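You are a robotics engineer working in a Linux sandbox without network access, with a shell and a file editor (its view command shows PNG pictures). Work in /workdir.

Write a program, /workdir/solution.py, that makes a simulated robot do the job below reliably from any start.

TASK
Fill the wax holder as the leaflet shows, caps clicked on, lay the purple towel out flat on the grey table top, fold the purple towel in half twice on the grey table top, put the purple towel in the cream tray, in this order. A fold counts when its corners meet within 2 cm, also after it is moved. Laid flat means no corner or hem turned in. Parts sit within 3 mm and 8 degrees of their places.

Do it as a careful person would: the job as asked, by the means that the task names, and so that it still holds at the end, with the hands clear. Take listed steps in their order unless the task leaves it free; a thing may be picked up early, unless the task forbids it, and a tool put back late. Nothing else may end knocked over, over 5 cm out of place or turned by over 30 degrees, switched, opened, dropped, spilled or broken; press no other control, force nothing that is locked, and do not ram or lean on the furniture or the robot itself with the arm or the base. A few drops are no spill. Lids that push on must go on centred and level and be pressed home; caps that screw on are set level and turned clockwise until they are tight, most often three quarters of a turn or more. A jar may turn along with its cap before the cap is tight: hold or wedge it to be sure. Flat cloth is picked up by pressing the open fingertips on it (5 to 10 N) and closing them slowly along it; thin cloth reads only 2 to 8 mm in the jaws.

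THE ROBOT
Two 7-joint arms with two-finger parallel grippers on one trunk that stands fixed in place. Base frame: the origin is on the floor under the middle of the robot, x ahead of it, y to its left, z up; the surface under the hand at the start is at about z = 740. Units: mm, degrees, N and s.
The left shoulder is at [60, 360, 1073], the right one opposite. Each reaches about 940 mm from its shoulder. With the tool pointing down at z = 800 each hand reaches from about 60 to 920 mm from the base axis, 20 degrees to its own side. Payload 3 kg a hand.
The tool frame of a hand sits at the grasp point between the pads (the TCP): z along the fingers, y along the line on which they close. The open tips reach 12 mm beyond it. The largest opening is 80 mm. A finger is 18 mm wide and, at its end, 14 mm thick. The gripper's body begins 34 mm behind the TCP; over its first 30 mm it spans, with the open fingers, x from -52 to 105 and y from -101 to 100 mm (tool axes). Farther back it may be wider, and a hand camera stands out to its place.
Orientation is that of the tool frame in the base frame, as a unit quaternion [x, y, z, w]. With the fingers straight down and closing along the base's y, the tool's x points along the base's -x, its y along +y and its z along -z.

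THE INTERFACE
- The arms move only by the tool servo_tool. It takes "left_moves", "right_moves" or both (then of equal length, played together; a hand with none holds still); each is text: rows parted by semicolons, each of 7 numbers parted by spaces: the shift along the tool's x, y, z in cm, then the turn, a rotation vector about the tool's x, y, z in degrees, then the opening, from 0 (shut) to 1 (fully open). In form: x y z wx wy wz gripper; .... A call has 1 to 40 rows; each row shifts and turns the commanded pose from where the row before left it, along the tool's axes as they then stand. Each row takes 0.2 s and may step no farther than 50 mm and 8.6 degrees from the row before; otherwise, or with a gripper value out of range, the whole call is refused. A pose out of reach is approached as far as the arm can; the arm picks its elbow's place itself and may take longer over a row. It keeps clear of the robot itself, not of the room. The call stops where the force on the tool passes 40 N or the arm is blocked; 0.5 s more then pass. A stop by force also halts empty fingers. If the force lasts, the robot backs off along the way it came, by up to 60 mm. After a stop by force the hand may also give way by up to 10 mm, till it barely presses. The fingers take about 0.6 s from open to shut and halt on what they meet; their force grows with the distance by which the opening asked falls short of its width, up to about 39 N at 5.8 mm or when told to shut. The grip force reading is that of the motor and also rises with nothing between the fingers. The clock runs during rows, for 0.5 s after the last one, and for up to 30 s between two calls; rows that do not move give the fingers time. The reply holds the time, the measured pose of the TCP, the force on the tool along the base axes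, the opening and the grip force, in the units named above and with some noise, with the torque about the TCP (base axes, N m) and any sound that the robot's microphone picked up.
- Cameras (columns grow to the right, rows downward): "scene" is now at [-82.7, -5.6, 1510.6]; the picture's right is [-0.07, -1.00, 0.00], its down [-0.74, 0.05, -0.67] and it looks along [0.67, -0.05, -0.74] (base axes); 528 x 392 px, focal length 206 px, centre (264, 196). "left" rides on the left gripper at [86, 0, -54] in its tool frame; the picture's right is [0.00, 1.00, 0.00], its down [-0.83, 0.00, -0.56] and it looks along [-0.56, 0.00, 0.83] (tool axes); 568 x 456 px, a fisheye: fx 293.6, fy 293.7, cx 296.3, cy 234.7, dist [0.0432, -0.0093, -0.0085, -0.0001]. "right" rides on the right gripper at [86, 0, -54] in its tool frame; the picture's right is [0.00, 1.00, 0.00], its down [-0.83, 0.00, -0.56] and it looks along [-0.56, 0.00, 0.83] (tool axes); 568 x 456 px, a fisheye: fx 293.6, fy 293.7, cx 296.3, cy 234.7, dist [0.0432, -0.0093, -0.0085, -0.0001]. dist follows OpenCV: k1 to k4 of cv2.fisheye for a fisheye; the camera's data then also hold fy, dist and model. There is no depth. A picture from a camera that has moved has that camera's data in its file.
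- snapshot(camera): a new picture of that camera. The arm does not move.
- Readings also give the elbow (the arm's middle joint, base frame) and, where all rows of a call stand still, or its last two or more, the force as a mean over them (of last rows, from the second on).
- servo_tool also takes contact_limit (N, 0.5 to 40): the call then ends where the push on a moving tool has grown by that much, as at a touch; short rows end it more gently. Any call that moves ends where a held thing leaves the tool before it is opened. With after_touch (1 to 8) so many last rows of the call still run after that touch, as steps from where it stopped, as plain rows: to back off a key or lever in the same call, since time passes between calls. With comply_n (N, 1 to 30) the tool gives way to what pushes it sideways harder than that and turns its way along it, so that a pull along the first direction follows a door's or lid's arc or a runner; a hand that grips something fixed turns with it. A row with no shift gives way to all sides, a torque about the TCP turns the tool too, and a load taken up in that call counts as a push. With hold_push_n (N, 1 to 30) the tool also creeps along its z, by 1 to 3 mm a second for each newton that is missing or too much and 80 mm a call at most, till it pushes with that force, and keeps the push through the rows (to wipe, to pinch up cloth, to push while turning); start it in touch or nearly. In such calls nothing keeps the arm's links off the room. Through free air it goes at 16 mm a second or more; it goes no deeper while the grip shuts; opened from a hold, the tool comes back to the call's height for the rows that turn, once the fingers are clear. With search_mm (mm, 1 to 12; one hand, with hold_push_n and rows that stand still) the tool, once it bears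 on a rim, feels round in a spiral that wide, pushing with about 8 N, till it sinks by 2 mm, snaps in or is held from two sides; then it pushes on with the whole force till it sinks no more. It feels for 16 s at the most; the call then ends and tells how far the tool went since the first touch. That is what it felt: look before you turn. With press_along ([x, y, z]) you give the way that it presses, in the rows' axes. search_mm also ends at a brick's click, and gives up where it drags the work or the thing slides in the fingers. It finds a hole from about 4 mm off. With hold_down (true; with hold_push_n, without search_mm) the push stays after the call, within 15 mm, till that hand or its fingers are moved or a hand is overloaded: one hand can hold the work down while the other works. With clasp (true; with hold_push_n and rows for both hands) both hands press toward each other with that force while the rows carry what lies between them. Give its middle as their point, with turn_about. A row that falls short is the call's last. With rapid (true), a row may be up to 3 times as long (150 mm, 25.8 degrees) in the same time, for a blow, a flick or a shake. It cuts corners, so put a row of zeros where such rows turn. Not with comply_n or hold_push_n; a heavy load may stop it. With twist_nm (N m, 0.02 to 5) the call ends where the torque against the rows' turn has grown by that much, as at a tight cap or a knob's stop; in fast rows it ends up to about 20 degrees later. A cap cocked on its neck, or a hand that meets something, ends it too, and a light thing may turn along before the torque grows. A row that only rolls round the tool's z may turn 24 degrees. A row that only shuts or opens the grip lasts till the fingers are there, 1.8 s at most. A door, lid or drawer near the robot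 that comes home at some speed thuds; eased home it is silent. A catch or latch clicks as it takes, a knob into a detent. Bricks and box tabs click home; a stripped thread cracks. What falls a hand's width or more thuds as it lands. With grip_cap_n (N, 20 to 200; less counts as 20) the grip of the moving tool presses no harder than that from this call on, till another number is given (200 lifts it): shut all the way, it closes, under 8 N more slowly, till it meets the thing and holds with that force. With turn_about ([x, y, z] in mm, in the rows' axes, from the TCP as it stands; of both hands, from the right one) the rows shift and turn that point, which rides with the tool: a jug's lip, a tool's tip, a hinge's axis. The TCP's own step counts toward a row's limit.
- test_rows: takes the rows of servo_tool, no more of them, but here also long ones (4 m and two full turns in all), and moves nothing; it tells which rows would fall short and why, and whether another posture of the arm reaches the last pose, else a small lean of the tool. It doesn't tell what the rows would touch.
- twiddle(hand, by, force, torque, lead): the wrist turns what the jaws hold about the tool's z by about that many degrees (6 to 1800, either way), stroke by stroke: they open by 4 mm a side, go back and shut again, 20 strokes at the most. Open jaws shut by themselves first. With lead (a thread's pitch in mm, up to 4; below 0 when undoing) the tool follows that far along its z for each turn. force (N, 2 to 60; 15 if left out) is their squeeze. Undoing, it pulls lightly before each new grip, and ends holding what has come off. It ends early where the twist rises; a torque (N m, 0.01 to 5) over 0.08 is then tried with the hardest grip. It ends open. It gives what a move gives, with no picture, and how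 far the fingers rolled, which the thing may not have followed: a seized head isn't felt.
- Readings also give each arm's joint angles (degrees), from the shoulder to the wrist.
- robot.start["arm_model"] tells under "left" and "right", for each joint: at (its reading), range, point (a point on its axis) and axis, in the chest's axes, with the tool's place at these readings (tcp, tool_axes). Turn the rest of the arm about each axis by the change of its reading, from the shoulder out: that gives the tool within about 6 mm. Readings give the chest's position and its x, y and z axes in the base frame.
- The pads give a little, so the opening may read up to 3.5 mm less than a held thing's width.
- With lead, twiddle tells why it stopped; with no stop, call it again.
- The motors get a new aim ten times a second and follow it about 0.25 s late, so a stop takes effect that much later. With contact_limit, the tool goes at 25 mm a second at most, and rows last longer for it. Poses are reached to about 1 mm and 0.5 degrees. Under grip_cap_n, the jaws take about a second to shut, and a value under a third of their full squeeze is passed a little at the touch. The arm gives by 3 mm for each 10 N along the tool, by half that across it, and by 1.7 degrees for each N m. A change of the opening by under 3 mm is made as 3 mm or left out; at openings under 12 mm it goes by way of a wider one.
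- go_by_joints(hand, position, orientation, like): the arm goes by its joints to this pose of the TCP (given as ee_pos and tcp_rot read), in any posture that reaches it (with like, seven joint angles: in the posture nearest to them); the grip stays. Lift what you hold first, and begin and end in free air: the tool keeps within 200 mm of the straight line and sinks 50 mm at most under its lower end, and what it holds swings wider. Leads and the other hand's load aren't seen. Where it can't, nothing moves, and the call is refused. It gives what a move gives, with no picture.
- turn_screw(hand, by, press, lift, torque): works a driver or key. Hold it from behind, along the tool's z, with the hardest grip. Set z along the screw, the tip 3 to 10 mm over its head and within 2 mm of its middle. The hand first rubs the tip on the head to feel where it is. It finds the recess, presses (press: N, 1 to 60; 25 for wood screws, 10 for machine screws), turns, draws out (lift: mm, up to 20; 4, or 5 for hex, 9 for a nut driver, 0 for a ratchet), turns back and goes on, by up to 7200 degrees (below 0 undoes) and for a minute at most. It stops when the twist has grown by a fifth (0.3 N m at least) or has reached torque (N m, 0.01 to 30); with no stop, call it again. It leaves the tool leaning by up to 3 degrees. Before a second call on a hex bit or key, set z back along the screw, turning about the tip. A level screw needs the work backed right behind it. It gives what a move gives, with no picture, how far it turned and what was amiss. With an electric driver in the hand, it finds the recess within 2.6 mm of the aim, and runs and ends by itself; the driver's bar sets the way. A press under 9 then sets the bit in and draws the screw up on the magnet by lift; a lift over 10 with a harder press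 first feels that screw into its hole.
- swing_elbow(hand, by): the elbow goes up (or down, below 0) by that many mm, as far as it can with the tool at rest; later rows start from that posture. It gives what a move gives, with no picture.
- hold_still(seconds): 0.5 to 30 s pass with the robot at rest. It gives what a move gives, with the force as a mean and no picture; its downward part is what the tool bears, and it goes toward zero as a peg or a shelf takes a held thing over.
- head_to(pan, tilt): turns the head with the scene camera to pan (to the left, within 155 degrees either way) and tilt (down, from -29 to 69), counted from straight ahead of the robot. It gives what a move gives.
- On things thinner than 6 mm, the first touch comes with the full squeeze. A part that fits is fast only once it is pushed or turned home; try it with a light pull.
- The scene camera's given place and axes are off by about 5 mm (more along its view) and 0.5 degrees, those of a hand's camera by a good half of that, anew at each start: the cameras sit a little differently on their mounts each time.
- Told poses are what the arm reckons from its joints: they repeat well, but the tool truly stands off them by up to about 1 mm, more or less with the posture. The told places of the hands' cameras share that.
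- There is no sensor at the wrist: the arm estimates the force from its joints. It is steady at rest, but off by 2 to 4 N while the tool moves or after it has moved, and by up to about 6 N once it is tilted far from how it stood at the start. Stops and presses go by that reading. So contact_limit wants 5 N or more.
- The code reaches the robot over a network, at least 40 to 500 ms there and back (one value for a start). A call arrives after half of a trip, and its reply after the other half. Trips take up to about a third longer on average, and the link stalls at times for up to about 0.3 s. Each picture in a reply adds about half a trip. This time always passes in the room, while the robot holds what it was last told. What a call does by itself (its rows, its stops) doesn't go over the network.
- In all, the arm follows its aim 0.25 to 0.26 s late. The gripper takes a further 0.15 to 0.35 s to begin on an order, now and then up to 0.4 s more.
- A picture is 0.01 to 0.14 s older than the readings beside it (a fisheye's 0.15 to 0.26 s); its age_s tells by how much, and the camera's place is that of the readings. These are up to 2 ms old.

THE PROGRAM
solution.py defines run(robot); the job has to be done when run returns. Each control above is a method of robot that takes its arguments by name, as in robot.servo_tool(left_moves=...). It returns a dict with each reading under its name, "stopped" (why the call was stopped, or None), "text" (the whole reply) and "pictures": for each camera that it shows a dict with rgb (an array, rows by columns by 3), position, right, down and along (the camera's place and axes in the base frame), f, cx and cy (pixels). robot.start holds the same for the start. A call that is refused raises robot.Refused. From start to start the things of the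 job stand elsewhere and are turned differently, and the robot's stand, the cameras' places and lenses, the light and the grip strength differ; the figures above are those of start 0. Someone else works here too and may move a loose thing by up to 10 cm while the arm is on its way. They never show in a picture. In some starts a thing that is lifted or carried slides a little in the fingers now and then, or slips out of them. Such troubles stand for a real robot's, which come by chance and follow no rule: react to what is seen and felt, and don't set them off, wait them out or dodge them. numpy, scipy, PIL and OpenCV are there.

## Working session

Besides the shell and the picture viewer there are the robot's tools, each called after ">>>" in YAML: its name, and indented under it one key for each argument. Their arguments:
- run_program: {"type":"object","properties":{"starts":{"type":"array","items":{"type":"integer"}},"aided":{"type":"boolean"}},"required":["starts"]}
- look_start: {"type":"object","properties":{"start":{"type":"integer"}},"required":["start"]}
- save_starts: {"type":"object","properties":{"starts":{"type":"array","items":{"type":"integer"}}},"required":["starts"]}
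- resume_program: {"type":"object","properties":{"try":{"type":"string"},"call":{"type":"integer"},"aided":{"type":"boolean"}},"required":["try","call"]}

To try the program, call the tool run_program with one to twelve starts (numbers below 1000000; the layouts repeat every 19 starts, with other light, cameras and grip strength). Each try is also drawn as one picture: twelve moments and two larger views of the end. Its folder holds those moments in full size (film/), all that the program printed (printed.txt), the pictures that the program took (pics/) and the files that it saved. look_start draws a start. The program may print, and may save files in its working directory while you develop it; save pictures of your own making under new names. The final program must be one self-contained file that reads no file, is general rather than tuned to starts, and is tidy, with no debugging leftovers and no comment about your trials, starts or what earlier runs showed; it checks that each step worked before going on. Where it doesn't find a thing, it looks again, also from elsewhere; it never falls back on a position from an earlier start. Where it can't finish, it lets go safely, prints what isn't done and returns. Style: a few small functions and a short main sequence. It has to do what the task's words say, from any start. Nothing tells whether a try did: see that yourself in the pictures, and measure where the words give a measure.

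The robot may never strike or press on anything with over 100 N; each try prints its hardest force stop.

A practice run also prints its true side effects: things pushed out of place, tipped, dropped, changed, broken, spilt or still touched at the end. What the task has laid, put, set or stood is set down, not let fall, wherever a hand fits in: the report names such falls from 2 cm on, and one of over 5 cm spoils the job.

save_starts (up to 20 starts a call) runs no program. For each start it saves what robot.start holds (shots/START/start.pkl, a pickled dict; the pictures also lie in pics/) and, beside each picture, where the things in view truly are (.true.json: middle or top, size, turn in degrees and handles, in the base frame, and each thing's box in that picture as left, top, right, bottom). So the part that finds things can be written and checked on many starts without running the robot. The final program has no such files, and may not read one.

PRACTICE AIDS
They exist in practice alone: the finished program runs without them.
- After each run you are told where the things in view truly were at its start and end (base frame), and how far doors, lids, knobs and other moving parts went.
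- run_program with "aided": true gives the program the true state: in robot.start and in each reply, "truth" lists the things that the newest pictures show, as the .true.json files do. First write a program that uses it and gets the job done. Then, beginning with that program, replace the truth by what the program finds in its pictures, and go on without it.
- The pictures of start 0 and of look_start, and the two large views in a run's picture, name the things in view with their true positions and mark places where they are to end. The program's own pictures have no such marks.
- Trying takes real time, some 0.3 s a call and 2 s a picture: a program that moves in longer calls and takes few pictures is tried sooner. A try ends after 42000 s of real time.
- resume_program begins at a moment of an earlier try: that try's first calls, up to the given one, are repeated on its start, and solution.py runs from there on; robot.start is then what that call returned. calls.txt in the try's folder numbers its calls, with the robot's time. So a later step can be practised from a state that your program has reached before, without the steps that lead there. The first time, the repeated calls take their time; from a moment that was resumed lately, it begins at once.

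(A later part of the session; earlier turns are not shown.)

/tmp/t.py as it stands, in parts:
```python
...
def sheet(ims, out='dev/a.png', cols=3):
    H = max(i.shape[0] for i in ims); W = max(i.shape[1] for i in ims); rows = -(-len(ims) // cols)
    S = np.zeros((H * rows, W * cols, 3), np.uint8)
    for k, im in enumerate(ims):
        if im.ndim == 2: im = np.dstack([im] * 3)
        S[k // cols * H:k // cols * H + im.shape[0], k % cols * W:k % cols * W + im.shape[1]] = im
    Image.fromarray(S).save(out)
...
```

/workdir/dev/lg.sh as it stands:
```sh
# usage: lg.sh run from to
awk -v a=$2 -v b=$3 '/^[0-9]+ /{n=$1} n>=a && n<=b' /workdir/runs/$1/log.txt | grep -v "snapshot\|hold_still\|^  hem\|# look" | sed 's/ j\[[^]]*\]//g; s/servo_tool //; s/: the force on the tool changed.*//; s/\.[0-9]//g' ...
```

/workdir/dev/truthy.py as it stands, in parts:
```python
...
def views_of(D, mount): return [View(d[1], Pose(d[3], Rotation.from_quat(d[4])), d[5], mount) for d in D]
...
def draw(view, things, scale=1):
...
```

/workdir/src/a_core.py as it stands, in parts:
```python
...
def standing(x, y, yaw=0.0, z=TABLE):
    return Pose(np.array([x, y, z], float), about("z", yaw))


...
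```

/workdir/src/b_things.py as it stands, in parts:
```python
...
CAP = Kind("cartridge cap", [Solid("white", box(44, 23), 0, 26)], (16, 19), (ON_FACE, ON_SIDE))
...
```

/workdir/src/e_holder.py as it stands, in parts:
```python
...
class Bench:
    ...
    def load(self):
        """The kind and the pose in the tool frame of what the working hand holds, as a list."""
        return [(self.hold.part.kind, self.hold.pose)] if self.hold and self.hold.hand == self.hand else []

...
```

```bash
cd /workdir && sed -n 425,550p runs/112_start363/log.txt | grep -v "snapshot\|hold_still\|# look" | sed 's/servo_tool //; s/: the force on the tool changed.*//' | cut -c1-230 | awk 'NR<52 || NR>72'
```

```text
   # on_its_seat 0.0s True
   # put_down 30.6s 
   # best_hand 0.0s (np.float64(43.643873907296104), 'left')
262 test_rows {} tNone ['every row is in reach']
   # choose_grip 2.1s cartridge cap c36 [447.4,419.9,757.4] y147 t150 side 0
263 {} | l n31 [447.7,420.6,795.8] F[-0.7,-0.1,0.5] w37.0/0.1 j[-2,20,-1,139,-23,49,-17] t543.1 []
   # fit cartridge cap -> [444.2,422.3,740.0] y-33 t0 d[-3.1,2.4,0.0] sc 0.76 n34
266 {'contact_limit': 8} | l n3 [444.3,421.9,757.2] F[-0.5,-1.0,3.5] w37.0/0.1 j[-2,25,-2,138,-25,44,-15] t548.0 []
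267 {} | l n1 [444.4,422.0,757.3] F[-0.5,-1.0,3.4] w23.0/37.0 j[-2,25,-2,138,-25,44,-15] t549.7 []
   # fit cartridge cap -> [444.4,422.5,740.1] y-33 t0 d[0.3,0.3,0.1] sc 0.37 n47
   # pick_up 13.5s 
   # best_hand 0.0s (np.float64(43.643873907296104), 'left')
270 test_rows {} tNone ['every row is in reach']
271 {} | l n24 [340.5,267.1,945.0] F[0.7,-0.5,2.3] w23.0/37.1 j[18,-28,15,167,-27,54,-53] t558.3 []
   # slide_of 0.1s [0.2,-0.0,-0.4]
   # fit holder -> [316.4,310.5,740.0] y-102 t0 d[-0.1,0.6,0.0] sc 0.71 n161
   # fit pink cartridge -> [340.0,268.6,746.0] y-102 t0 d[-0.1,-0.1,0.0] sc 0.57 n66
274 {} | l n4 [339.6,268.2,889.9] F[-0.8,0.6,1.8] w23.0/36.6 j[14,-17,17,168,-35,44,-44] t562.4 []
   # fit holder -> [316.5,310.9,740.0] y-102 t0 d[0.1,0.4,0.0] sc 0.78 n141
   # fit pink cartridge -> [340.1,268.9,746.0] y-102 t0 d[-0.1,-0.1,0.0] sc 0.40 n45
277 {} | l n1 [340.3,268.6,886.7] F[-0.2,-0.3,1.9] w23.0/37.0 j[14,-16,17,168,-36,43,-42] t565.8 []
278 {'contact_limit': 9} | l n9 [340.2,268.2,883.4] F[-0.9,-1.0,2.4] w23.0/37.1 j[13,-16,17,168,-36,43,-42] t567.6 ["stopped in row 4 (left hand)
279 {} | l n4 [340.2,268.8,918.5] F[-0.3,-0.9,0.5] w23.0/36.8 j[16,-23,16,168,-30,49,-48] t569.4 []
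   # slide_of 0.1s [-0.0,-0.0,-0.6]
282 {} | l n2 [340.2,268.8,889.0] F[-2.1,-1.7,3.6] w23.0/37.2 j[14,-17,17,168,-35,44,-44] t573.0 []
   # fit holder -> [316.5,310.6,740.0] y-102 t0 d[0.0,-0.3,0.0] sc 0.77 n143
   # fit pink cartridge -> [340.3,268.6,746.0] y-102 t0 d[-0.0,-0.1,0.0] sc 0.38 n43
285 {} | l n1 [340.2,268.6,886.9] F[-1.3,-1.6,3.8] w23.0/36.9 j[14,-16,17,168,-35,44,-43] t576.4 []
286 {'contact_limit': 9} | l n9 [339.9,268.2,883.3] F[0.7,-1.1,3.7] w23.0/37.5 j[13,-16,17,168,-36,43,-42] t578.1 ["stopped in row 4 (left hand)
287 {} | l n4 [339.7,268.5,918.2] F[0.5,2.0,0.5] w23.0/37.1 j[17,-23,16,168,-30,49,-49] t579.9 []
   # slide_of 0.1s [-0.0,0.0,-0.6]
290 {} | l n2 [340.2,268.9,889.1] F[-1.7,1.9,2.6] w23.0/37.2 j[14,-17,17,168,-35,44,-43] t583.5 []
   # fit holder -> [316.5,310.7,740.0] y-102 t0 d[-0.0,0.1,0.0] sc 0.78 n140
   # fit pink cartridge -> [340.2,268.7,746.0] y-102 t0 d[-0.0,-0.1,0.0] sc 0.36 n43
293 {} | l n1 [341.2,269.6,887.5] F[-1.7,0.3,2.2] w23.0/37.7 j[14,-16,17,168,-36,43,-43] t586.9 []
294 {'contact_limit': 9} | l n9 [341.2,269.4,877.4] F[-2.2,-1.8,2.7] w23.0/36.9 j[13,-14,17,168,-38,42,-41] t589.1 ["stopped in row 6 (left hand)
   # lower_in 35.7s 
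295 {'hold_push_n': 26, 'press_along': [-0.4997926316788838, 0.0004097398152173304, 0.8661449979263167]} | l n8 [341.9,268.2,876.1] F[-4.1,2.0,27.7] w23.0/37.1 j[12,-13,18,167,-39,42,-40] t591.6 []
   # press 3.5s False
296 {} | l n1 [341.8,268.2,876.2] F[-2.3,-0.1,0.7] w31.0/0.1 j[12,-14,18,167,-39,42,-40] t594.0 []
297 {} | l n4 [340.7,270.3,898.5] F[-0.9,-1.4,1.4] w31.0/0.0 j[15,-19,16,168,-34,45,-45] t595.7 []
298 {} | l n1 [340.5,270.6,908.4] F[-1.5,-1.4,1.5] w31.0/0.0 j[16,-21,16,168,-32,47,-47] t596.9 []
   # put_down 53.5s 
   # best_hand 0.0s (np.float64(43.849135663114424), 'left')
   # press_cap_home RAISED Surprise('the cartridge cap does not sit right')
299 {} | l n29 [540.3,330.2,1060.5] F[-0.2,-1.7,-0.4] w80.0/0.0 j[1,-2,2,120,1,77,3] t603.7 []
302 {} | l n10 [720.5,379.7,1059.9] F[-0.5,-0.5,3.2] w80.0/0.0 j[-1,27,0,80,0,82,-2] t608.8 []
305 {} | l n19 [679.0,199.8,1060.4] F[-2.3,0.0,-0.3] w80.0/0.0 j[7,20,13,93,-19,74,-64] t615.7 []
308 {} | l n17 [701.0,300.4,1059.4] F[-0.6,0.6,1.2] w80.0/0.1 j[-8,9,14,116,-13,37,-156] t622.3 []
311 {} | l n17 [559.7,519.9,1059.7] F[1.0,-0.3,1.0] w80.0/0.0 j[-18,-5,5,127,-17,55,-94] t628.8 []
314 {} | l n16 [499.7,120.1,1060.7] F[0.1,0.8,2.3] w80.0/0.1 j[1,2,28,116,-1,78,-1] t635.1 []
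```

```bash
cd /workdir && cat src/b_things.py src/d_plan.py; sed -n 500,549p runs/112_start363/log.txt | grep "#\|stopped\|reach" | grep -v "# look" | cut -c1-200; grep -n "# look" runs/112_start363/log.txt | awk -F: '$1>425 && $1<445'
```

```text
# ---------------------------------------------------------------- things

def box(length, width, x=0.0, y=0.0):
    return np.array([[1, 1], [-1, 1], [-1, -1], [1, -1]]) * [length / 2, width / 2] + [x, y]


def disc(diameter, x=0.0, y=0.0):
    angles = np.radians(np.arange(0, 360, 11.25))
    return np.c_[np.cos(angles), np.sin(angles)] * diameter / 2 + [x, y]


def between(start, end, spacing):
    count = int(np.ceil(np.linalg.norm(end - start) / spacing))
    return start + (np.arange(count)[:, None] + 0.5) / count * (end - start)


class Solid:
    """A convex body of one colour, drawn between an outline at its foot and one at its top."""

    def __init__(self, colour, outline, foot, top, taper=(1, 1), lean=0):
        self.colour, self.outline, self.foot, self.top, self.taper = colour, outline, foot, top, taper
        count, middle = len(outline), outline.mean(0)
        low = np.c_[outline, [foot] * count]
        high = np.c_[middle + (outline - middle) * taper + [lean, 0], [top] * count]
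        walls = np.cross(np.roll(low, -1, 0) - low, high - low)
        self.normals = np.r_[walls / np.linalg.norm(walls, axis=1)[:, None], [-UP, UP]]
        self.offsets = (self.normals * np.r_[low, low[:1], high[:1]]).sum(1)
        self.corners = np.r_[low, high]
        edges = [edge for i in range(count) for edge in (
            (low[i - 1], low[i], (i - 1) % count, count), (high[i - 1], high[i], (i - 1) % count, count + 1),
            (low[i], high[i], (i - 1) % count, i))]
        spacing = max(4, np.ptp(outline) / 50)
        marks = [(point, a, b) for start, end, a, b in edges for point in between(start, end, spacing)]
        self.marks = np.array([mark[0] for mark in marks])
        self.faces = np.array([mark[1:] for mark in marks])

    def shifted(self, by):
        return Solid(self.colour, self.outline + by[:2], self.foot + by[2], self.top + by[2], self.taper)

    def depth(self, points):
        """How far the points lie inside."""
        return (self.offsets - points @ self.normals.T).min(-1)

    def blocks(self, eye, points):
        """Whether the body stands between the eye and each point."""
        rate = (points - eye) @ self.normals.T
        share = (self.offsets - 0.3 - self.normals @ eye) / np.where(abs(rate) < 1e-9, 1e-9, rate)
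        return np.where(rate < 0, share, 0).max(1) < np.where(rate > 0, share, 1).min(1).clip(max=1)


class Kind:
    """A sort of thing: its solids, the heights to grip it at and the other ways it may lie."""

    def __init__(self, name, solids, grips=(), falls=()):
        self.name, self.solids, self.grips = name, solids, grips
        self.hollow, self.in_shade = name.endswith("cap"), self
        self.height = max(solid.top for solid in solids)
        self.round = len(solids[0].outline) > 4
        self.spins = range(0, 360, 15 if self.round else 180)
        self.skin = thinned(np.concatenate([np.r_[s.corners, s.marks, faces_of(s)] for s in solids]))
        self.middle = self.height / 2 * UP
        self.rests = [standing(0, 0)] + [self.resting(rot) for rot in falls]

    def resting(self, rot):
        return Pose(at(-rot.apply(self.solids[0].corners.mean(0)), TABLE - rot.apply(self.skin)[:, 2].min()), rot)


def faces_of(solid):
    """Points spread over the walls of a solid."""
    low, high = np.split(solid.corners, 2)
    rings = [low + s * (high - low) for s in np.linspace(0, 1, int((solid.top - solid.foot) / 14) + 2)]
    return np.concatenate([between(ring[i - 1], ring[i], 14) for ring in rings for i in range(len(ring))])


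def thinned(points):
    return points[np.sort(np.unique(np.round(points / 7), axis=0, return_index=True)[1])]


def cartridge(colour):
    solids = [Solid(colour, box(43.4, 22.6), 0.3, 100), Solid("white", box(39.5, 18), 100, 114),
              Solid(colour, box(34, 11), 114, 120, (1, 0.6))]
    return Kind(colour + " cartridge", solids, (93, 99), (ON_FACE, ON_SIDE))


ON_FACE, ON_SIDE, UPSIDE_DOWN = about("x", 90), about("y", 90), about("x", 180)
HOLES = [box(46.4, 25.4, -36, 32), box(46.4, 25.4, 36, 32), disc(36.4, -36, -26), disc(46.4, 36, -26)]
HOLDER = Kind("holder", [Solid("wood", box(148, 124), 0, 34)] + [Solid("dark", hole, 33, 34) for hole in HOLES])
YELLOW, PINK = cartridge("yellow"), cartridge("pink")
TALC = Kind("talc shaker", [Solid("blue", disc(44), 1.5, 70), Solid("white", disc(37.5), 70, 81)], (60, 66, 83), (ON_FACE,))
OIL = Kind("oil bottle", [Solid("green", disc(33.5), 1.5, 64), Solid(None, disc(33.5), 64, 80, (0.5, 0.5)),
                          Solid("green", disc(20), 80, 96)], (92,), (ON_FACE,))
TALC_CAP = Kind("talc cap", [Solid("blue", disc(44), 0, 16.5)], (14,), (ON_FACE,))
CAP = Kind("cartridge cap", [Solid("white", box(44, 23), 0, 26)], (16, 19), (ON_FACE, ON_SIDE))
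CAP.in_shade = Kind("cartridge cap", [Solid("shaded", box(44, 23), 0, 26)])
CAP.rim = Kind("rim", [Solid("rim", box(42.5, 21.5), 0, 26)])
CAP.rim.rests = [CAP.resting(UPSIDE_DOWN)]
TALC_CAP.rim = Kind("rim", [Solid("rim", disc(42.5), 0, 16.5)])
TRAY = Kind("tray", [Solid("white", box(275, 235), 0, 28)])
LEAFLET = Kind("leaflet", [Solid("white", box(193, 420), 0, 265, (0.02, 1), 54)])

# The leaflet's steps: each part with its place in the holder's frame.
STEPS = [(YELLOW, (-36, 32, 6)), (PINK, (36, 32, 6)), (TALC, (36, -26, 6)), (OIL, (-36, -26, 6)),
         (TALC_CAP, (36, -26, 76)), (CAP, (-36, 32, 106)), (CAP, (36, 32, 106))]

# The hand as boxes (lowest corner, highest corner) in the tool frame: palm, back, camera, wrist.
BODY = np.array([[[-22, -102, -112], [22, 102, -34]], [[-52, -18, -86], [0, 18, -44]],
                 [[0, -22, -100], [106, 22, -37]], [[-55, -90, -230], [55, 90, -104]]], float)


def fingers(opening):
    half = opening / 2
    one = np.array([[[-9, half, -6], [9, half + 14, 12]], [[-11, half + 4, -34], [11, half + 27, -6]]])
    return np.concatenate([one, np.sort(one * [1, -1, 1], axis=1)])


def block(low, high):
    return Solid(None, box(*(high - low)[:2], *(high + low)[:2] / 2), low[2], high[2])


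HAND = Kind("hand", [block(low - 8, high + 8) for low, high in BODY])


# ---------------------------------------------------------------- planning

# An unfit grip serves only to bring a part to a better place on the table.
Grip = namedtuple("Grip", "cost tool width unfit")


def corners_of(boxes):
    return np.array([corner for low, high in boxes for corner in product(*zip(low, high))])


def gap(boxes, points):
    """The least distance from the boxes to the points."""
    points = points[(points ** 2).sum(1) < 260 ** 2]
    outside = np.maximum(boxes[:, None, 0] - points, points - boxes[:, None, 1]).clip(0)
    return np.sqrt((outside ** 2).sum(-1).min(initial=1e4))


def ranked(options):
    return sorted((option for option in options if np.isfinite(option[0])), key=lambda option: option[0])


def strain(hand, tool):
    """How awkward a pose of the tool is for the arm; infinite where it is out of reach."""
    wrist, out = wrist_of(hand, tool), unit(at(tool.pos - SHOULDER[hand], 0))
    roll = lean_and_yaw(hand, tool.pos, tool.rot)[1] - heading(out) + 45 * SIDE[hand]
    cramped = max(0, 255 - np.linalg.norm(wrist[:2]))
    if wrist @ out < 170 or not LEAST_REACH < np.linalg.norm(wrist) < 716 or abs(roll) > 158:
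        return np.inf
    stretched = max(0, np.linalg.norm(wrist) - 680)
    return stretched + cramped ** 2 / 40 + max(0, abs(roll) + cramped - 120) / 2 + abs(roll) / 50


@lru_cache
def ways_to_hold(kind):
    """Grips in a part's own frame: from its top and, for one that has fallen, from its other end too."""
    found = []
    for side, height, tilt in product((0,) if kind.round else (0, 90), kind.grips, range(-180, 180, 5)):
        cost = abs(wrap(tilt, 180)) + 1.5 * (height - kind.grips[0])
        if abs(tilt) > 65:
            if abs(tilt) < (120 if kind.hollow else 95) or not kind.hollow and height > kind.grips[0]:
                continue
            height = kind.height - height if kind.hollow else 0.45 * kind.height
        outline = [solid for solid in kind.solids if solid.foot < max(height - 8, 2)][-1].outline
        width, tool = np.ptp(outline[:, int(side == 0)]), Pose(height * UP, facing(side, tilt))
        skin = tool.inv().apply(kind.skin)
        if gap(BODY, skin) > 2.5 and gap(fingers(width + 2), skin) > 0.3:
            found.append(Grip(cost, tool, width, side > 0))
    return found


class Space:
    """The room that a hand has among obstacles, which are given as points."""

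    def __init__(self, hand, obstacles):
        self.hand, self.obstacles, self.nearest = hand, obstacles, cKDTree(obstacles)

    def cost(self, tool, opening):
        """The cost of a pose of the hand; infinite where it can't be there."""
        cost = strain(self.hand, tool)
        if np.isinf(cost) or tool.apply(corners_of(fingers(opening)))[:, 2].min() < TABLE + 1:
            return np.inf
        room = min(tool.apply(corners_of(BODY))[:, 2].min() - TABLE,
                   gap(np.concatenate([BODY, fingers(opening)]), tool.inv().apply(self.obstacles)),
                   self.nearest.query(SHOULDER[self.hand] + wrist_of(self.hand, tool))[0] - WRIST_RADIUS)
        return np.inf if room < 3 else cost + 60 * np.exp(-room / 8)

    def grips(self, kind, pose):
        """For each way to hold a part, the easiest pose of the tool that takes it where it is."""
        turned = [pose * standing(0, 0, spin, 0) for spin in kind.spins]
        if kind.round and lying(pose):
            turned = [one for one in turned if abs(one.rot.apply([0, 1, 0])[2]) < 0.05]
        for grip in ways_to_hold(kind):
            options = []
            for tool in (one * grip.tool for one in turned):
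                if tool.tilt() < 119 or abs(tool.rot.apply([0, 1, 0])[2]) > 0.05:
                    continue
                lift = max(0, TABLE + 2.5 - tool.apply(corners_of(fingers(grip.width)))[:, 2].min(),
                           TABLE + 5 - tool.apply(corners_of(BODY))[:, 2].min())
                if lift < (5 if pose.tilt() < 45 else 9):
                    cost = grip.cost + self.cost(tool.raised(lift), grip.width + 14) + 2 * lift
                    options.append(grip._replace(cost=cost, tool=tool.raised(lift)))
            yield from ranked(options)[:1]

    def seatings(self, kind, held, width, seat):
        """Poses of the tool that put a held part on its seat, the easiest first."""
        tools = [seat * standing(0, 0, spin, 0) * held.inv() for spin in kind.spins]
        return ranked((self.cost(tool, width + 8), tool) for tool in tools if tool.tilt() > 110)

    def set_downs(self, kind, held, width, spots):
        """Poses of the tool that stand a held part on the table, or lay it down if it is held upside down."""
        laid = held.tilt() < 90
        rest = kind.rests[int(laid)]
        turns = [rest.rot * about("z", spin) * held.rot.inv() for spin in kind.spins]
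        level = min(turns, key=lambda rot: 3 * abs(rot.apply([0, 1, 0])[2]) + rot.apply(UP)[2])
        if abs(level.apply([0, 1, 0])[2]) > 0.15:
            return []
        tilt = np.degrees(np.arctan2(-level.apply([1, 0, 0])[2], -level.apply(UP)[2]))
        depth, _, height = np.ptp((facing(0, tilt) * held.rot).apply(kind.skin), axis=0)
        settles = 0.6 * heading([height, depth]) * (height < 30)  # from this lean a low cap settles level by itself
        options, reliefs = [], {(0, 0), (settles / 2, 0), (settles, 0), (0, 14 * kind.hollow)}
        for spot, yaw, (lean, lift) in product(spots, range(0, 360, 45), reliefs):
            tool = Pose(0 * UP, facing(yaw, tilt - lean * np.sign(tilt)))
            points = (tool * held).apply(kind.skin)
            tool = Pose(at(spot - points.mean(0)[:2], TABLE + lift - points[:, 2].min()), tool.rot)
            top = (tool * held).apply(kind.height * UP)
            from_top = Pose(at(top, TABLE + 20), facing(heading(top[:2] - spot), -35))
            regrip = 150 + min(200, self.cost(from_top, width + 20)) if laid else 0
            options.append((self.cost(tool, width + 20) + lean + 3 * lift + abs(tilt) / 2 + regrip, tool))
        return ranked(options)

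    def eased(self, tool):
        """The pose shifted toward or away from the shoulder, to where the arm turns the hand freely."""
        out = (tool.pos - SHOULDER[self.hand]) * [1, 1, 0]
        reach = np.linalg.norm(out)
        return Pose(tool.pos + out * (np.clip(reach, 400, 620) / reach - 1), tool.rot)

    def route(self, start, end, load=None):
        """Ways from one pose to another: up, across above all parts and clear of the obstacles, and down.

        The load is given as points in the tool frame; it is allowed to hang lower than it was gripped.
        """
        boxes = np.array([*BODY, *fingers(80)] + ([] if load is None else [[load.min(0), load.max(0)]]))
        stops = [start, self.eased(start), self.eased(end), end]
        poses = path(self.hand, Way(*start), [Way(*stop) for stop in stops], 25, 12)
        hang = min(pose.rot.apply(corners_of(boxes))[:, 2].min() for pose in poses) - 25 * (load is not None)
        lowest = max(ABOVE_PARTS - hang, start.pos[2], end.pos[2])
        for height in np.arange(lowest, max(lowest + 1, 1250), 15):
            frames = (Pose(at(pose.pos, height), pose.rot) for pose in poses)
            if all(gap(boxes, frame.inv().apply(self.obstacles)) > 10 for frame in frames):
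                break
        return [Way(at(stop.pos, height), stop.rot) for stop in stops] + [Way(*end)]
   # search 0.6s leaflet [788.9,75.1,740.0] y-4 t0 sc 0.63
   # search 6.9s holder [316.2,310.9,740.0] y-103 t0 sc 0.56
   # search 1.1s cartridge cap [189.1,249.4,740.0] y-64 t0 sc 0.61
331 servo_tool {} | r n37 [151.1,167.6,1061.0] F[-1.2,0.6,-1.0] w80.0/0.1 j[48,1,38,119,-20,66,-48] t685.7 ['right hand out of reach, approached as far as the arm can: row 26 (row 26: the arm would me
   # fit rim -> [189.1,249.4,766.0] y-64 t180 d[0.0,0.0,0.0] sc 0.00 n34
   # best_hand 0.0s (np.float64(44.87807004931875), 'left')
336 servo_tool {} | r n36 [212.8,183.8,1062.2] F[-0.5,1.2,-0.1] w0.0/28.8 j[36,4,40,116,-3,61,14] t704.0 ['right hand out of reach, approached as far as the arm can: row 26 (row 26: the arm would meet
   # choose_grip RAISED Surprise('the hand did not arrive')
   # pick_up RAISED Surprise('the hand did not arrive')
433:   # look d053
439:   # look d054
```

```bash
cd /workdir && cat src/c_vision.py; cat dev/t.sh; sed -n 1,60p dev/spy.py 2>/dev/null; ls dev
```

```text
# ---------------------------------------------------------------- seeing

# Middle of the hue, its tolerance and the least saturation.
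HUES = {"yellow": (42, 13, 0.62), "wood": (30, 14, 0.33), "pink": (344, 20, 0.25),
        "green": (132, 35, 0.25), "blue": (210, 20, 0.25), "purple": (268, 26, 0.18)}
LIT_FROM_ABOVE = ("white", "dark")
CELL = 4.0
GRID = np.stack(np.meshgrid(np.arange(140, 1200, CELL), np.arange(-700, 800, CELL), indexing="ij"), -1)
LEVELS = (8, 22, 40, 62, 88)
ON_TABLE = np.array([30, 30, 0, 0, 0, 30])
MOUNT_SLACK = np.array([3, 3, 6, 0.3, 0.3, 0.3])


def sample(image, pixels):
    flat = pixels.reshape(-1, pixels.shape[-2], 2).astype(np.float32)
    values = cv2.remap(image, flat, None, cv2.INTER_LINEAR, borderMode=cv2.BORDER_REPLICATE)
    return values.reshape(pixels.shape[:-1] + image.shape[2:])


def light_of(rgb):
    """The colour cast of a picture and the brightness of what is grey in it."""
    pixels, cast = rgb[::3, ::3][rgb[::3, ::3].max(2) > 45], 1
    hues = pixels / pixels.mean(1, keepdims=True)
    for tolerance in (0.24, 0.18, 0.14):
        spread = np.ptp(hues / cast, axis=1)
        grey = spread < max(tolerance, np.percentile(spread, 20))
        cast = np.median(hues[grey], axis=0)
    return cast, np.median(pixels[grey])


class View:
    """A picture from a hand's camera; mount is the correction of the camera's told place."""

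    def __init__(self, picture, tool, opening, mount):
        self.lens, self.tool, self.mount, self.maps = picture, tool, mount, {}
        axes = np.array([picture["right"], picture["down"], picture["along"]], float)
        self.told = Pose(np.array(picture["position"], float), Rotation.from_matrix(axes.T))
        self.hand = [block(low - [1, 1, 0], high + 1) for low, high in [BODY[0], *fingers(opening + 2)]]
        rgb = picture["rgb"].astype(np.float32)
        soft = cv2.GaussianBlur(rgb, (0, 0), 0.9)
        cast, self.level = light_of(soft)
        self.rgb, self.soft = rgb / cast, soft / cast

    def camera(self, change=np.zeros(6)):
        return self.told * nudge(self.mount + change)

    def project(self, points, change=np.zeros(6)):
        local = self.camera(change).inv().apply(points)
        radius = np.hypot(local[..., 0], local[..., 1]) + 1e-9
        angle = np.arctan2(radius, local[..., 2]).clip(max=1.3)
        scale = angle * np.polyval([*self.lens["dist"][::-1], 1], angle ** 2) / radius
        focal, centre = [self.lens["f"], self.lens["fy"]], [self.lens["cx"], self.lens["cy"]]
        return local[..., :2] * scale[..., None] * focal + centre

    def sees(self, points, things=()):
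        """Whether each point is in the picture and hidden neither by the hand nor by the things."""
        pixels, eye = self.project(points), self.camera().pos
        seen = ((pixels > 5) & (pixels < np.array(self.rgb.shape[1::-1]) - 6)).all(1)
        seen &= np.linalg.norm(pixels - [self.lens["cx"], self.lens["cy"]], axis=1) < 1.03 * self.lens["f"]
        for solids, pose in [(self.hand, self.tool)] + [(kind.solids, pose) for kind, pose in things]:
            into = pose.inv()
            for solid in solids:
                seen[seen] = ~solid.blocks(into.apply(eye), into.apply(points[seen]))
        return seen

    def likeness(self, colour):
        """How much each pixel has of a colour: about 0 on the table and 1 on a thing of that colour."""
        if colour not in self.maps:
            low, high = self.soft.min(2), self.soft.max(2)
            if colour in ("dark", "shaded"):
                value = -np.log(high + 8) / 0.45
            elif colour == "rim":
                value = cv2.morphologyEx(np.log(high + 8), cv2.MORPH_TOPHAT, np.ones((7, 7))) / 0.2 - 0.2
            elif colour == "grey":
                value = (high - low < 0.1 * high + 2) & (abs(np.log((high + 1) / self.level)) < 0.6)
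            elif colour == "cream":
                value = np.log((self.soft[..., 0] + 8) / (self.soft[..., 2] + 8)) / 0.12
            elif colour == "white":
                around = cv2.medianBlur(high.clip(0, 255).astype(np.uint8), 131)
                value = (np.log((low + 8) / (np.minimum(around, self.level) + 8)) / 0.45).clip(0)
            else:
                middle, tolerance, least = HUES[colour]
                hue = cv2.cvtColor(self.soft, cv2.COLOR_RGB2HSV)[..., 0]
                value = (2.5 * (1 - abs(wrap(hue - middle)) / tolerance)).clip(0, 1)
                value *= (((high - low) / (high + 4) - least) / 0.2 + 0.5).clip(0, 1)
            self.maps[colour] = value.astype(np.float32)
        return self.maps[colour]

    def level_plane(self, grid, height):
        """Where a grid's points at a height above the table are in the picture, and which are seen."""
        key = (*grid[0, 0], height)
        if key not in self.maps:
            points = np.dstack([grid, np.full(grid.shape[:2], TABLE + height)])
            seen = self.sees(points[1::3, 1::3].reshape(-1, 3)).reshape(points[1::3, 1::3].shape[:2])
            seen = cv2.resize(seen.astype(np.uint8), grid.shape[1::-1], interpolation=cv2.INTER_NEAREST)
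            self.maps[key] = self.project(points), seen
        return self.maps[key]


def evidence(views, colour, height):
    """The mean likeness that the views give to the grid's points at a height."""
    total, count = 0, 0
    for view in views:
        pixels, seen = view.level_plane(GRID, height)
        total, count = total + seen * sample(view.likeness(colour), pixels).clip(max=1.4), count + seen
    return (total / np.maximum(count, 1.5)).astype(np.float32)


def outline_in(view, solid, pose, things):
    """The marks on a solid's outline that a view shows, and the outward direction at each in the picture."""
    eye = pose.inv().apply(view.camera().pos)
    shown = solid.normals @ eye > solid.offsets
    if solid.colour in LIT_FROM_ABOVE:
        shown &= pose.rot.apply(solid.normals)[:, 2] > 0.3
    if solid.colour == "rim":
        shown &= solid.normals[:, 2] < -0.9
    first, second = shown[solid.faces].T
    chosen = np.flatnonzero(first != second)
    chosen = chosen[view.sees(pose.apply(solid.marks[chosen]), things)]
    marks, faces = solid.marks[chosen], solid.faces[chosen]
    one, other = solid.normals[faces[:, 0]], solid.normals[faces[:, 1]]
    run = np.cross(one, other) * np.where(first[chosen], 1, -1)[:, None]
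    along = view.project(pose.apply(marks + run)) - view.project(pose.apply(marks))
    return marks, along[:, ::-1] * [-1, 1] / np.linalg.norm(along, axis=1)[:, None]


def find_edges(view, colour, pixels, outward, reach):
    """Look along the outward directions for where a colour ends: how far off, and how plainly."""
    steps = np.arange(-reach - 2.5, reach + 2.6, 0.5)
    line = pixels[:, None] + steps[:, None] * outward[:, None]
    likeness = sample(view.likeness(colour), line)
    drop = (likeness[:, 1:-9] - likeness[:, 9:-1] + likeness[:, 3:-7] - likeness[:, 7:-3]) / 1.7
    drop = abs(drop) if colour == "shaded" else likeness[:, 5:-5] / 2 if colour == "rim" else drop
    best = (drop * (1 - 0.4 * (steps[5:-5] / reach) ** 2)).argmax(1)
    index = np.arange(len(best))
    window = sample(view.rgb, line)[index[:, None], best[:, None] + np.arange(11)]
    inside, outside = window[:, :2].mean(1, keepdims=True), window[:, -2:].mean(1, keepdims=True)
    share = ((window - outside) * (inside - outside)).sum(2) / (((inside - outside) ** 2).sum(2) + 1e-6)
    off = steps[best + 5] + (share.sum(1) / 2 - 2.75).clip(-2, 2) * (colour != "rim")
    return off, (drop[index, best] / 0.4 - 0.25).clip(0, 1)


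def matches(views, kind, pose, things, reach):
    """For each view and solid: its marks, their outward directions, the edges found and their weights."""
    found = []
    for view, solid in product(views, [solid for solid in kind.solids if solid.colour]):
        marks, outward = outline_in(view, solid, pose, [(kind, pose), *things])
        if len(marks):
            pixels = view.project(pose.apply(marks))
            off, weight = find_edges(view, solid.colour, pixels, outward, reach)
            found.append((view, marks, outward, pixels + off[:, None] * outward, weight))
    return found


def misses(found, pose, change=np.zeros(6)):
    return np.concatenate([((view.project(pose.apply(marks), change) - edges) * outward).sum(1)
                           for view, marks, outward, edges, _ in found])


Fit = namedtuple("Fit", "pose score seen")


def fit(views, kind, pose, things=(), slack=ON_TABLE, frame=None, reaches=(12, 8, 4, 2), calibrate=False):
    """Draw a thing's pose to the edges in the views, within the slack along and about a frame's axes.

    The score is the share of its visible outline that meets an edge; seen counts the marks on that outline.
    """
    frame = frame or Pose(pose.apply(kind.middle), about("z", 0))
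    slack = np.r_[slack, MOUNT_SLACK * calibrate]
    free, state, local = np.flatnonzero(slack), np.zeros(12), frame.inv() * pose

    def moved(by):
        return frame * nudge(by[:6]) * local

    for reach in reaches:
        found = matches(views, kind, moved(state), things, reach)
        if not found:
            return Fit(pose, 0.0, 0)
        plain = np.concatenate([match[-1] for match in found])
        miss = misses(found, moved(state), state[6:])
        slopes = np.array([misses(found, moved(state + step), (state + step)[6:]) - miss
                           for step in 0.1 * np.eye(12)[free]]).T / 0.1
        step, firmness = np.zeros(len(free)), 1 / slack[free] ** 2
        for spread in reach * np.array([1, 0.5, 0.25, 0.25]):
            weight = plain / (1 + ((miss + slopes @ step) / spread) ** 2) / max(spread, 1.5) ** 2
            step = -np.linalg.solve(slopes.T * weight @ slopes + np.diag(firmness),
                                    slopes.T * weight @ miss + firmness * state[free])
        state[free] += step
    if calibrate:
        views[0].mount += state[6:]
    return Fit(moved(state), np.mean(plain * np.exp(-((miss + slopes @ step) / 1.6) ** 2)), len(plain))


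def largest_patch(mask, grid):
    """The outline of the largest patch in a mask, as points of the mask's grid."""
    opened = cv2.morphologyEx(mask.astype(np.uint8), cv2.MORPH_OPEN, np.ones((3, 3)))
    outlines = cv2.findContours(opened, cv2.RETR_EXTERNAL, cv2.CHAIN_APPROX_NONE)[0]
    cells = max(outlines, key=cv2.contourArea, default=np.zeros((1, 1, 2), int))[:, 0]
    return grid[cells[:, 1], cells[:, 0]]


def table_corner(views):
    """The x of the table's near edge and the y of its left edge."""
    def first_step(grey):
        steps = [grey[i:i + 20].mean() / 2 + grey[i:i + 4].mean() - grey[i - 4:i].mean() for i in range(4, 130)]
        return 4 + int(np.argmax(steps))

    grey = evidence(views, "grey", 0)
    row = first_step(np.percentile(grey[:, abs(GRID[0, :, 1] - 230) < 300], 65, axis=1))
    return GRID[row, -1 - first_step(grey[row + 10:row + 80, ::-1].mean(0))] + [-CELL / 2, CELL / 2]


def guesses(views, kind, rest, room, count):
    """The likeliest poses of a thing that rests in a given way, where there is room for it."""
    body = kind.solids[0]
    top = rest.apply(body.corners)[:, 2].max() - TABLE
    heights = [h for h in LEVELS if h < top]
    if body.colour in ("white", "rim"):
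        heights = heights[-1:] if top < 50 else heights[:1]
    half = int(np.linalg.norm(rest.apply(kind.skin)[:, :2], axis=1).max() / CELL) + 4
    patch = np.stack(np.mgrid[-half:half + 1, -half:half + 1], -1) * CELL
    layers, upright = [evidence(views, body.colour, h) for h in heights], rest.tilt() < 1
    if not (upright or kind.hollow):  # its label may lie on top
        layers = [np.maximum(layer, 2 * evidence(views, "white", h).clip(max=1) - 1) for layer, h in zip(layers, heights)]
    yaws = np.arange(-90, 90, 4 if half > 25 else 15)
    if kind is LEAFLET or kind.round and upright:
        yaws = np.arange(-20, 21, 2) if kind is LEAFLET else [0]
    scores = np.zeros((len(yaws), *GRID.shape[:2]), np.float32)
    for (i, yaw), (height, layer) in product(enumerate(yaws), zip(heights, layers)):
        points = np.dstack([patch, np.full(patch.shape[:2], TABLE + height)])
        shape = (body.depth((standing(0, 0, yaw, 0) * rest).inv().apply(points)) > 0).astype(np.uint8)
        inner, outer = shape - cv2.erode(shape, np.ones((7, 7))), cv2.dilate(shape, np.ones((7, 7))) - shape
        if kind is LEAFLET:
            inner[half:], outer[half:] = 0, 0
        if body.colour == "rim":
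            inner = cv2.morphologyEx(shape, cv2.MORPH_GRADIENT, np.ones((3, 3)))
            outer += shape - inner
        scores[i] += cv2.filter2D(layer, -1, inner / inner.sum() - outer / outer.sum()) / len(heights)
    best = scores.max(0) * (room > 0.45 * np.ptp(rest.apply(body.corners)[:, :2], axis=0).min())
    peaks = np.argwhere((best == ndimage.maximum_filter(best, 9)) & (best > max(0.08, best.max() / 3)))
    turns = (0, 180) if body.colour == "wood" or not upright else (0,) if len(yaws) != 12 else (0, 30, -30, 90)
    for (i, j), turn in product(sorted(peaks, key=lambda peak: -best[tuple(peak)])[:count], turns):
        yield standing(*GRID[i, j], yaws[scores[:, i, j].argmax()] + turn, 0) * rest


def room_on_table(corner, things):
    """For each cell of the grid, how far it is from the table's edges and from the things."""
    area = (abs(GRID - corner - TABLE_SIZE * [0.5, -0.5]) < TABLE_SIZE / 2 + 10).all(2).astype(np.uint8)
    for kind, pose in things:
        cells = (pose.apply(kind.skin)[:, 1::-1] - GRID[0, 0, ::-1]) / CELL
        cv2.fillConvexPoly(area, cv2.convexHull(np.round(cells).astype(np.int32)), 0)
    return ndimage.distance_transform_edt(area).astype(np.float32) * CELL


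def room_at(room, points):
    return sample(room, (points[..., 1::-1] - GRID[0, 0, ::-1]) / CELL)


def search(views, kind, corner, things=(), count=3, last_seen=None):
    """The best fit of a thing that lies anywhere on the table, clear of the other things."""
    room = room_on_table(corner, things)
    poses = [pose for rest in kind.rests for pose in guesses(views, kind, rest, room, count)] + [last_seen] * bool(last_seen)
    fits = [fit(views, kind, pose, things, reaches=(12, 8, 4)) for pose in poses]
    fits = [found for found in fits if found.seen >= 20 and room_at(room, found.pose.apply([kind.middle])) > 5]
    fits = sorted(fits, key=lambda found: -found.score)[:4]
    fits = [fit(views, kind, found.pose, things, reaches=(6, 3, 2)) for found in fits]
    return max(fits, key=lambda found: found.score, default=Fit(None, 0.0, 0))
cd /workdir; cat src/a_core.py src/b_things.py src/c_vision.py src/d_plan.py src/e_*.py src/f_*.py src/g_*.py dev/data.py dev/truthy.py ${1:-/tmp/m.py} 2>/dev/null > /tmp/t_$$.py; [ $# -gt 0 ] && shift; OMP_NUM_THREADS=1 OPENBLAS_NUM_THREADS=1 python3 /tmp/t_$$.py "$@"
a.png
att.py
b.png
b.sh
base.py
cl.py
cyc.py
data.py
drop.py
dry.py
e1.py
e10.py
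e11.py
e12.py
e13.py
e14.py
e15.py
e16.py
e17.py
e18.py
e2.py
e3.py
e4.py
e5.py
e6.py
e7.py
e8.py
e9.py
ed.py
f1d.py
f1e.py
f1s.py
f2e.py
fallen.py
fl.py
folds.pkl
geo.py
hook.py
last.py
layouts.py
lg.sh
m1.py
m2.py
m3.py
m4.py
m5.py
main1.py
main2.py
ov.sh
own.py
p1.py
p2.py
p3.py
p4.py
p5.py
pk.py
run1.py
sc0.png
sc10.png
sheet.py
show.py
sq.py
t.sh
tc.pkl
tc.py
tc2.py
tc3.py
tips.py
tr.py
trs.py
truthy.py
tw.py
v1.py
v2.py
v3.py
v4.py
x1.py
x10.py
x11.py
x12.py
x13.py
x14.py
x15.py
x16.py
x17.py
x18.py
x19.py
x2.py
x20.py
x21.py
x22.py
x23.py
x3.py
x4.py
x5.py
x6.py
x7.py
x8.py
x9.py
zoom.py
```

```bash
cd /workdir && cat dev/data.py dev/hook.py | cut -c1-220; cat dev/truthy.py | head -40 | cut -c1-200
```

```text
import glob, pickle, json, sys
from PIL import Image
def load_run(folder):
    return [pickle.load(open(f, 'rb')) for f in sorted(glob.glob(folder + '/d[0-9][0-9][0-9].pkl'))]
def sheet(ims, out='dev/a.png', cols=3):
    H = max(i.shape[0] for i in ims); W = max(i.shape[1] for i in ims); rows = -(-len(ims) // cols)
    S = np.zeros((H * rows, W * cols, 3), np.uint8)
    for k, im in enumerate(ims):
        if im.ndim == 2: im = np.dstack([im] * 3)
        S[k // cols * H:k // cols * H + im.shape[0], k % cols * W:k % cols * W + im.shape[1]] = im
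    Image.fromarray(S).save(out)
def layout(s):
    T = []
    for f in glob.glob('shots/%d/pics/*.true.json' % s) + glob.glob('shots/%d/*.true.json' % s):
        j = json.load(open(f)); T += j if isinstance(j, list) else j.get('things', j.get('truth', []))
    out = {}
    for t in T:
        if 'centre' in t and 'size' in t: out[t['name'], tuple(np.round(np.array(t['centre']) / 10))] = t
    return list(out.values())
def state_of(folder):
    st = pickle.load(open(folder + '/state.pkl', 'rb')); b = Bench(None)
    P = lambda p: Pose(p[0], Rotation.from_quat(p[1]))
    b.corner = np.array([st[0], 600.]) if np.ndim(st[0]) == 0 else st[0]; b.holder, b.leaflet, b.tray = map(P, st[1:4])
    for p in b.parts: p.placed = p.snapped = True
    return b
def ri(a): return str(np.round(np.asarray(a, float)).astype(int).tolist()).replace(' ', '')
def outline_of(folder, k, height=4):
    D = [pickle.load(open(folder + '/d%03d.pkl' % i, 'rb')) for i in (k - 1, k)]
    V = [views_of([d], d[6])[0] for d in D]; t = [t for d in D for t in d[2] if 'towel' in t['name']][-1]
    return towel_outline(V, np.array(t['centre'][:2], float), height), np.array(t['own_corners']), V


# ================================================================ dev hooks
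import os, time, pickle
VERB = False
def run_no(): return int(os.getcwd().split('/')[-1].split('_')[0])
def start_no(): return int(os.getcwd().split('start')[-1].split('_')[0])
def r1(v): return str(np.round(np.asarray(v, float), 1).tolist()).replace(' ', '')
TRUTH = {}
class Spy:
    def __init__(s, robot): s.r = robot; s.start = robot.start; s.Refused = robot.Refused; s.n = 0; s.k = 0; s.note(robot.start); s.log = open('log.txt', 'w')
    def note(s, r):
        seen = {}; s.truth = r.get('truth') or []
        for t in r.get('truth', []) or []: seen.setdefault(t['name'], []).append(t)
        TRUTH.update(seen); s.seen = seen
    def __getattr__(s, name):
        f = getattr(s.r, name)
        def call(**kw):
            r = f(**kw); s.n += 1
            if name == 'snapshot': s.note(r)
            known = ('time', 'left_', 'right_', 'chest', 'head pan', 'left joints', 'right joints', 'stops so far')
            e = [l for l in r['text'].split('\n') if not l.startswith(known)]
            line = '%d %s %s' % (s.n, name, {k: v for k, v in kw.items() if not k.endswith('moves')})
            for h in ('left', 'right'):
                if h + '_moves' in kw and h + '_ee_pos' in r:
                    line += ' | %s n%d %s F%s w%s/%s j%s' % (h[0], kw[h + '_moves'].count(';') + 1, r1(r[h + '_ee_pos']), r1(r[h + '_contact_force']), r[h + '_grip_width'], r[h + '_gripper_force'], str(np.round(r[h + '_j
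            line += ' t%s %s' % (r.get('time'), e if name != 'snapshot' else '')
            s.log.write(line + '\n'); s.log.flush()
            if VERB: print(line)
            return r
        return call
def say(rig, *a):
    print(*a); rig.robot.log.write('   # ' + ' '.join(map(str, a)) + '\n')
NAMES = {YELLOW: 'yellow wax cartridge', PINK: 'pink wax cartridge', TALC: 'blue talc shaker', OIL: 'green oil bottle', TALC_CAP: 'talc cap', CAP: 'cartridge cap', HOLDER: 'wooden holder', LEAFLET: 'w
def tpose(t): return standing(t['centre'][0], t['centre'][1], t['yaw'] + (90 if t['name'] in ('waxing leaflet', 'cream tray') else 0), t['foot_top_z'][0])
def leaflet_pts(t): return tpose(t).apply(LEAFLET.skin)
def views_of(D, mount): return [View(d[1], Pose(d[3], Rotation.from_quat(d[4])), d[5], mount) for d in D]
def truths(D):
    T = {}
    for d in D:
        for t in d[2]:
            if 'size' in t and 'centre' in t: T[t['name'], tuple(np.round(np.array(t['centre']) / 10))] = t
    return list(T.values())
def draw(view, things, scale=1):
    im = cv2.resize(view.rgb.clip(0, 255).astype(np.uint8), None, fx=scale, fy=scale, interpolation=cv2.INTER_CUBIC)
    for kind, pose in things:
        for s in kind.solids:
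            marks, out = outline_in(view, s, pose, things)
            for p, o in zip((view.project(pose.apply(marks)) + .5) * scale - .5, out):
                cv2.line(im, tuple(np.round(p).astype(int).tolist()), tuple(np.round(p + 2 * o).astype(int).tolist()), (255, 0, 0), 1)
    return im[::-1, ::-1]
```

```bash
cd /workdir && cat > /tmp/m.py <<'E'
D=[pickle.load(open('runs/112_start363/d%03d.pkl'%k,'rb')) for k in (53,54,55,56)]
V=[views_of([d],d[6])[0] for d in D]
for d in D: print(d[3], [ (t['centre'],t['yaw']) for t in d[2] if t['name']=='cartridge cap'])
ims=[draw(V[0],[(CAP,standing(447.3,419.9,-33))],2),draw(V[0],[(CAP,standing(444.2,422.3,-33))],2),draw(V[1],[(CAP.in_shade,standing(447.3,419.9,-33))],2),draw(V[1],[],2)]
sheet([i[150:750,250:900] for i in ims],cols=2)
E
sh dev/t.sh
```

```text
[447.2 420.6 795.8] [([447.0, 420.0, 753.0], -33.0), ([356.0, 339.0, 859.0], 78.0)]
[444.4 422.  757.3] [([447.0, 420.0, 753.0], -33.0), ([356.0, 339.0, 859.0], 78.0)]
[340.9 267.1 945. ] [([340.0, 263.0, 941.0], -102.0), ([356.0, 339.0, 859.0], 78.0)]
[339.6 268.1 890. ] [([339.0, 264.0, 886.0], -102.0), ([356.0, 339.0, 859.0], 78.0)]
```

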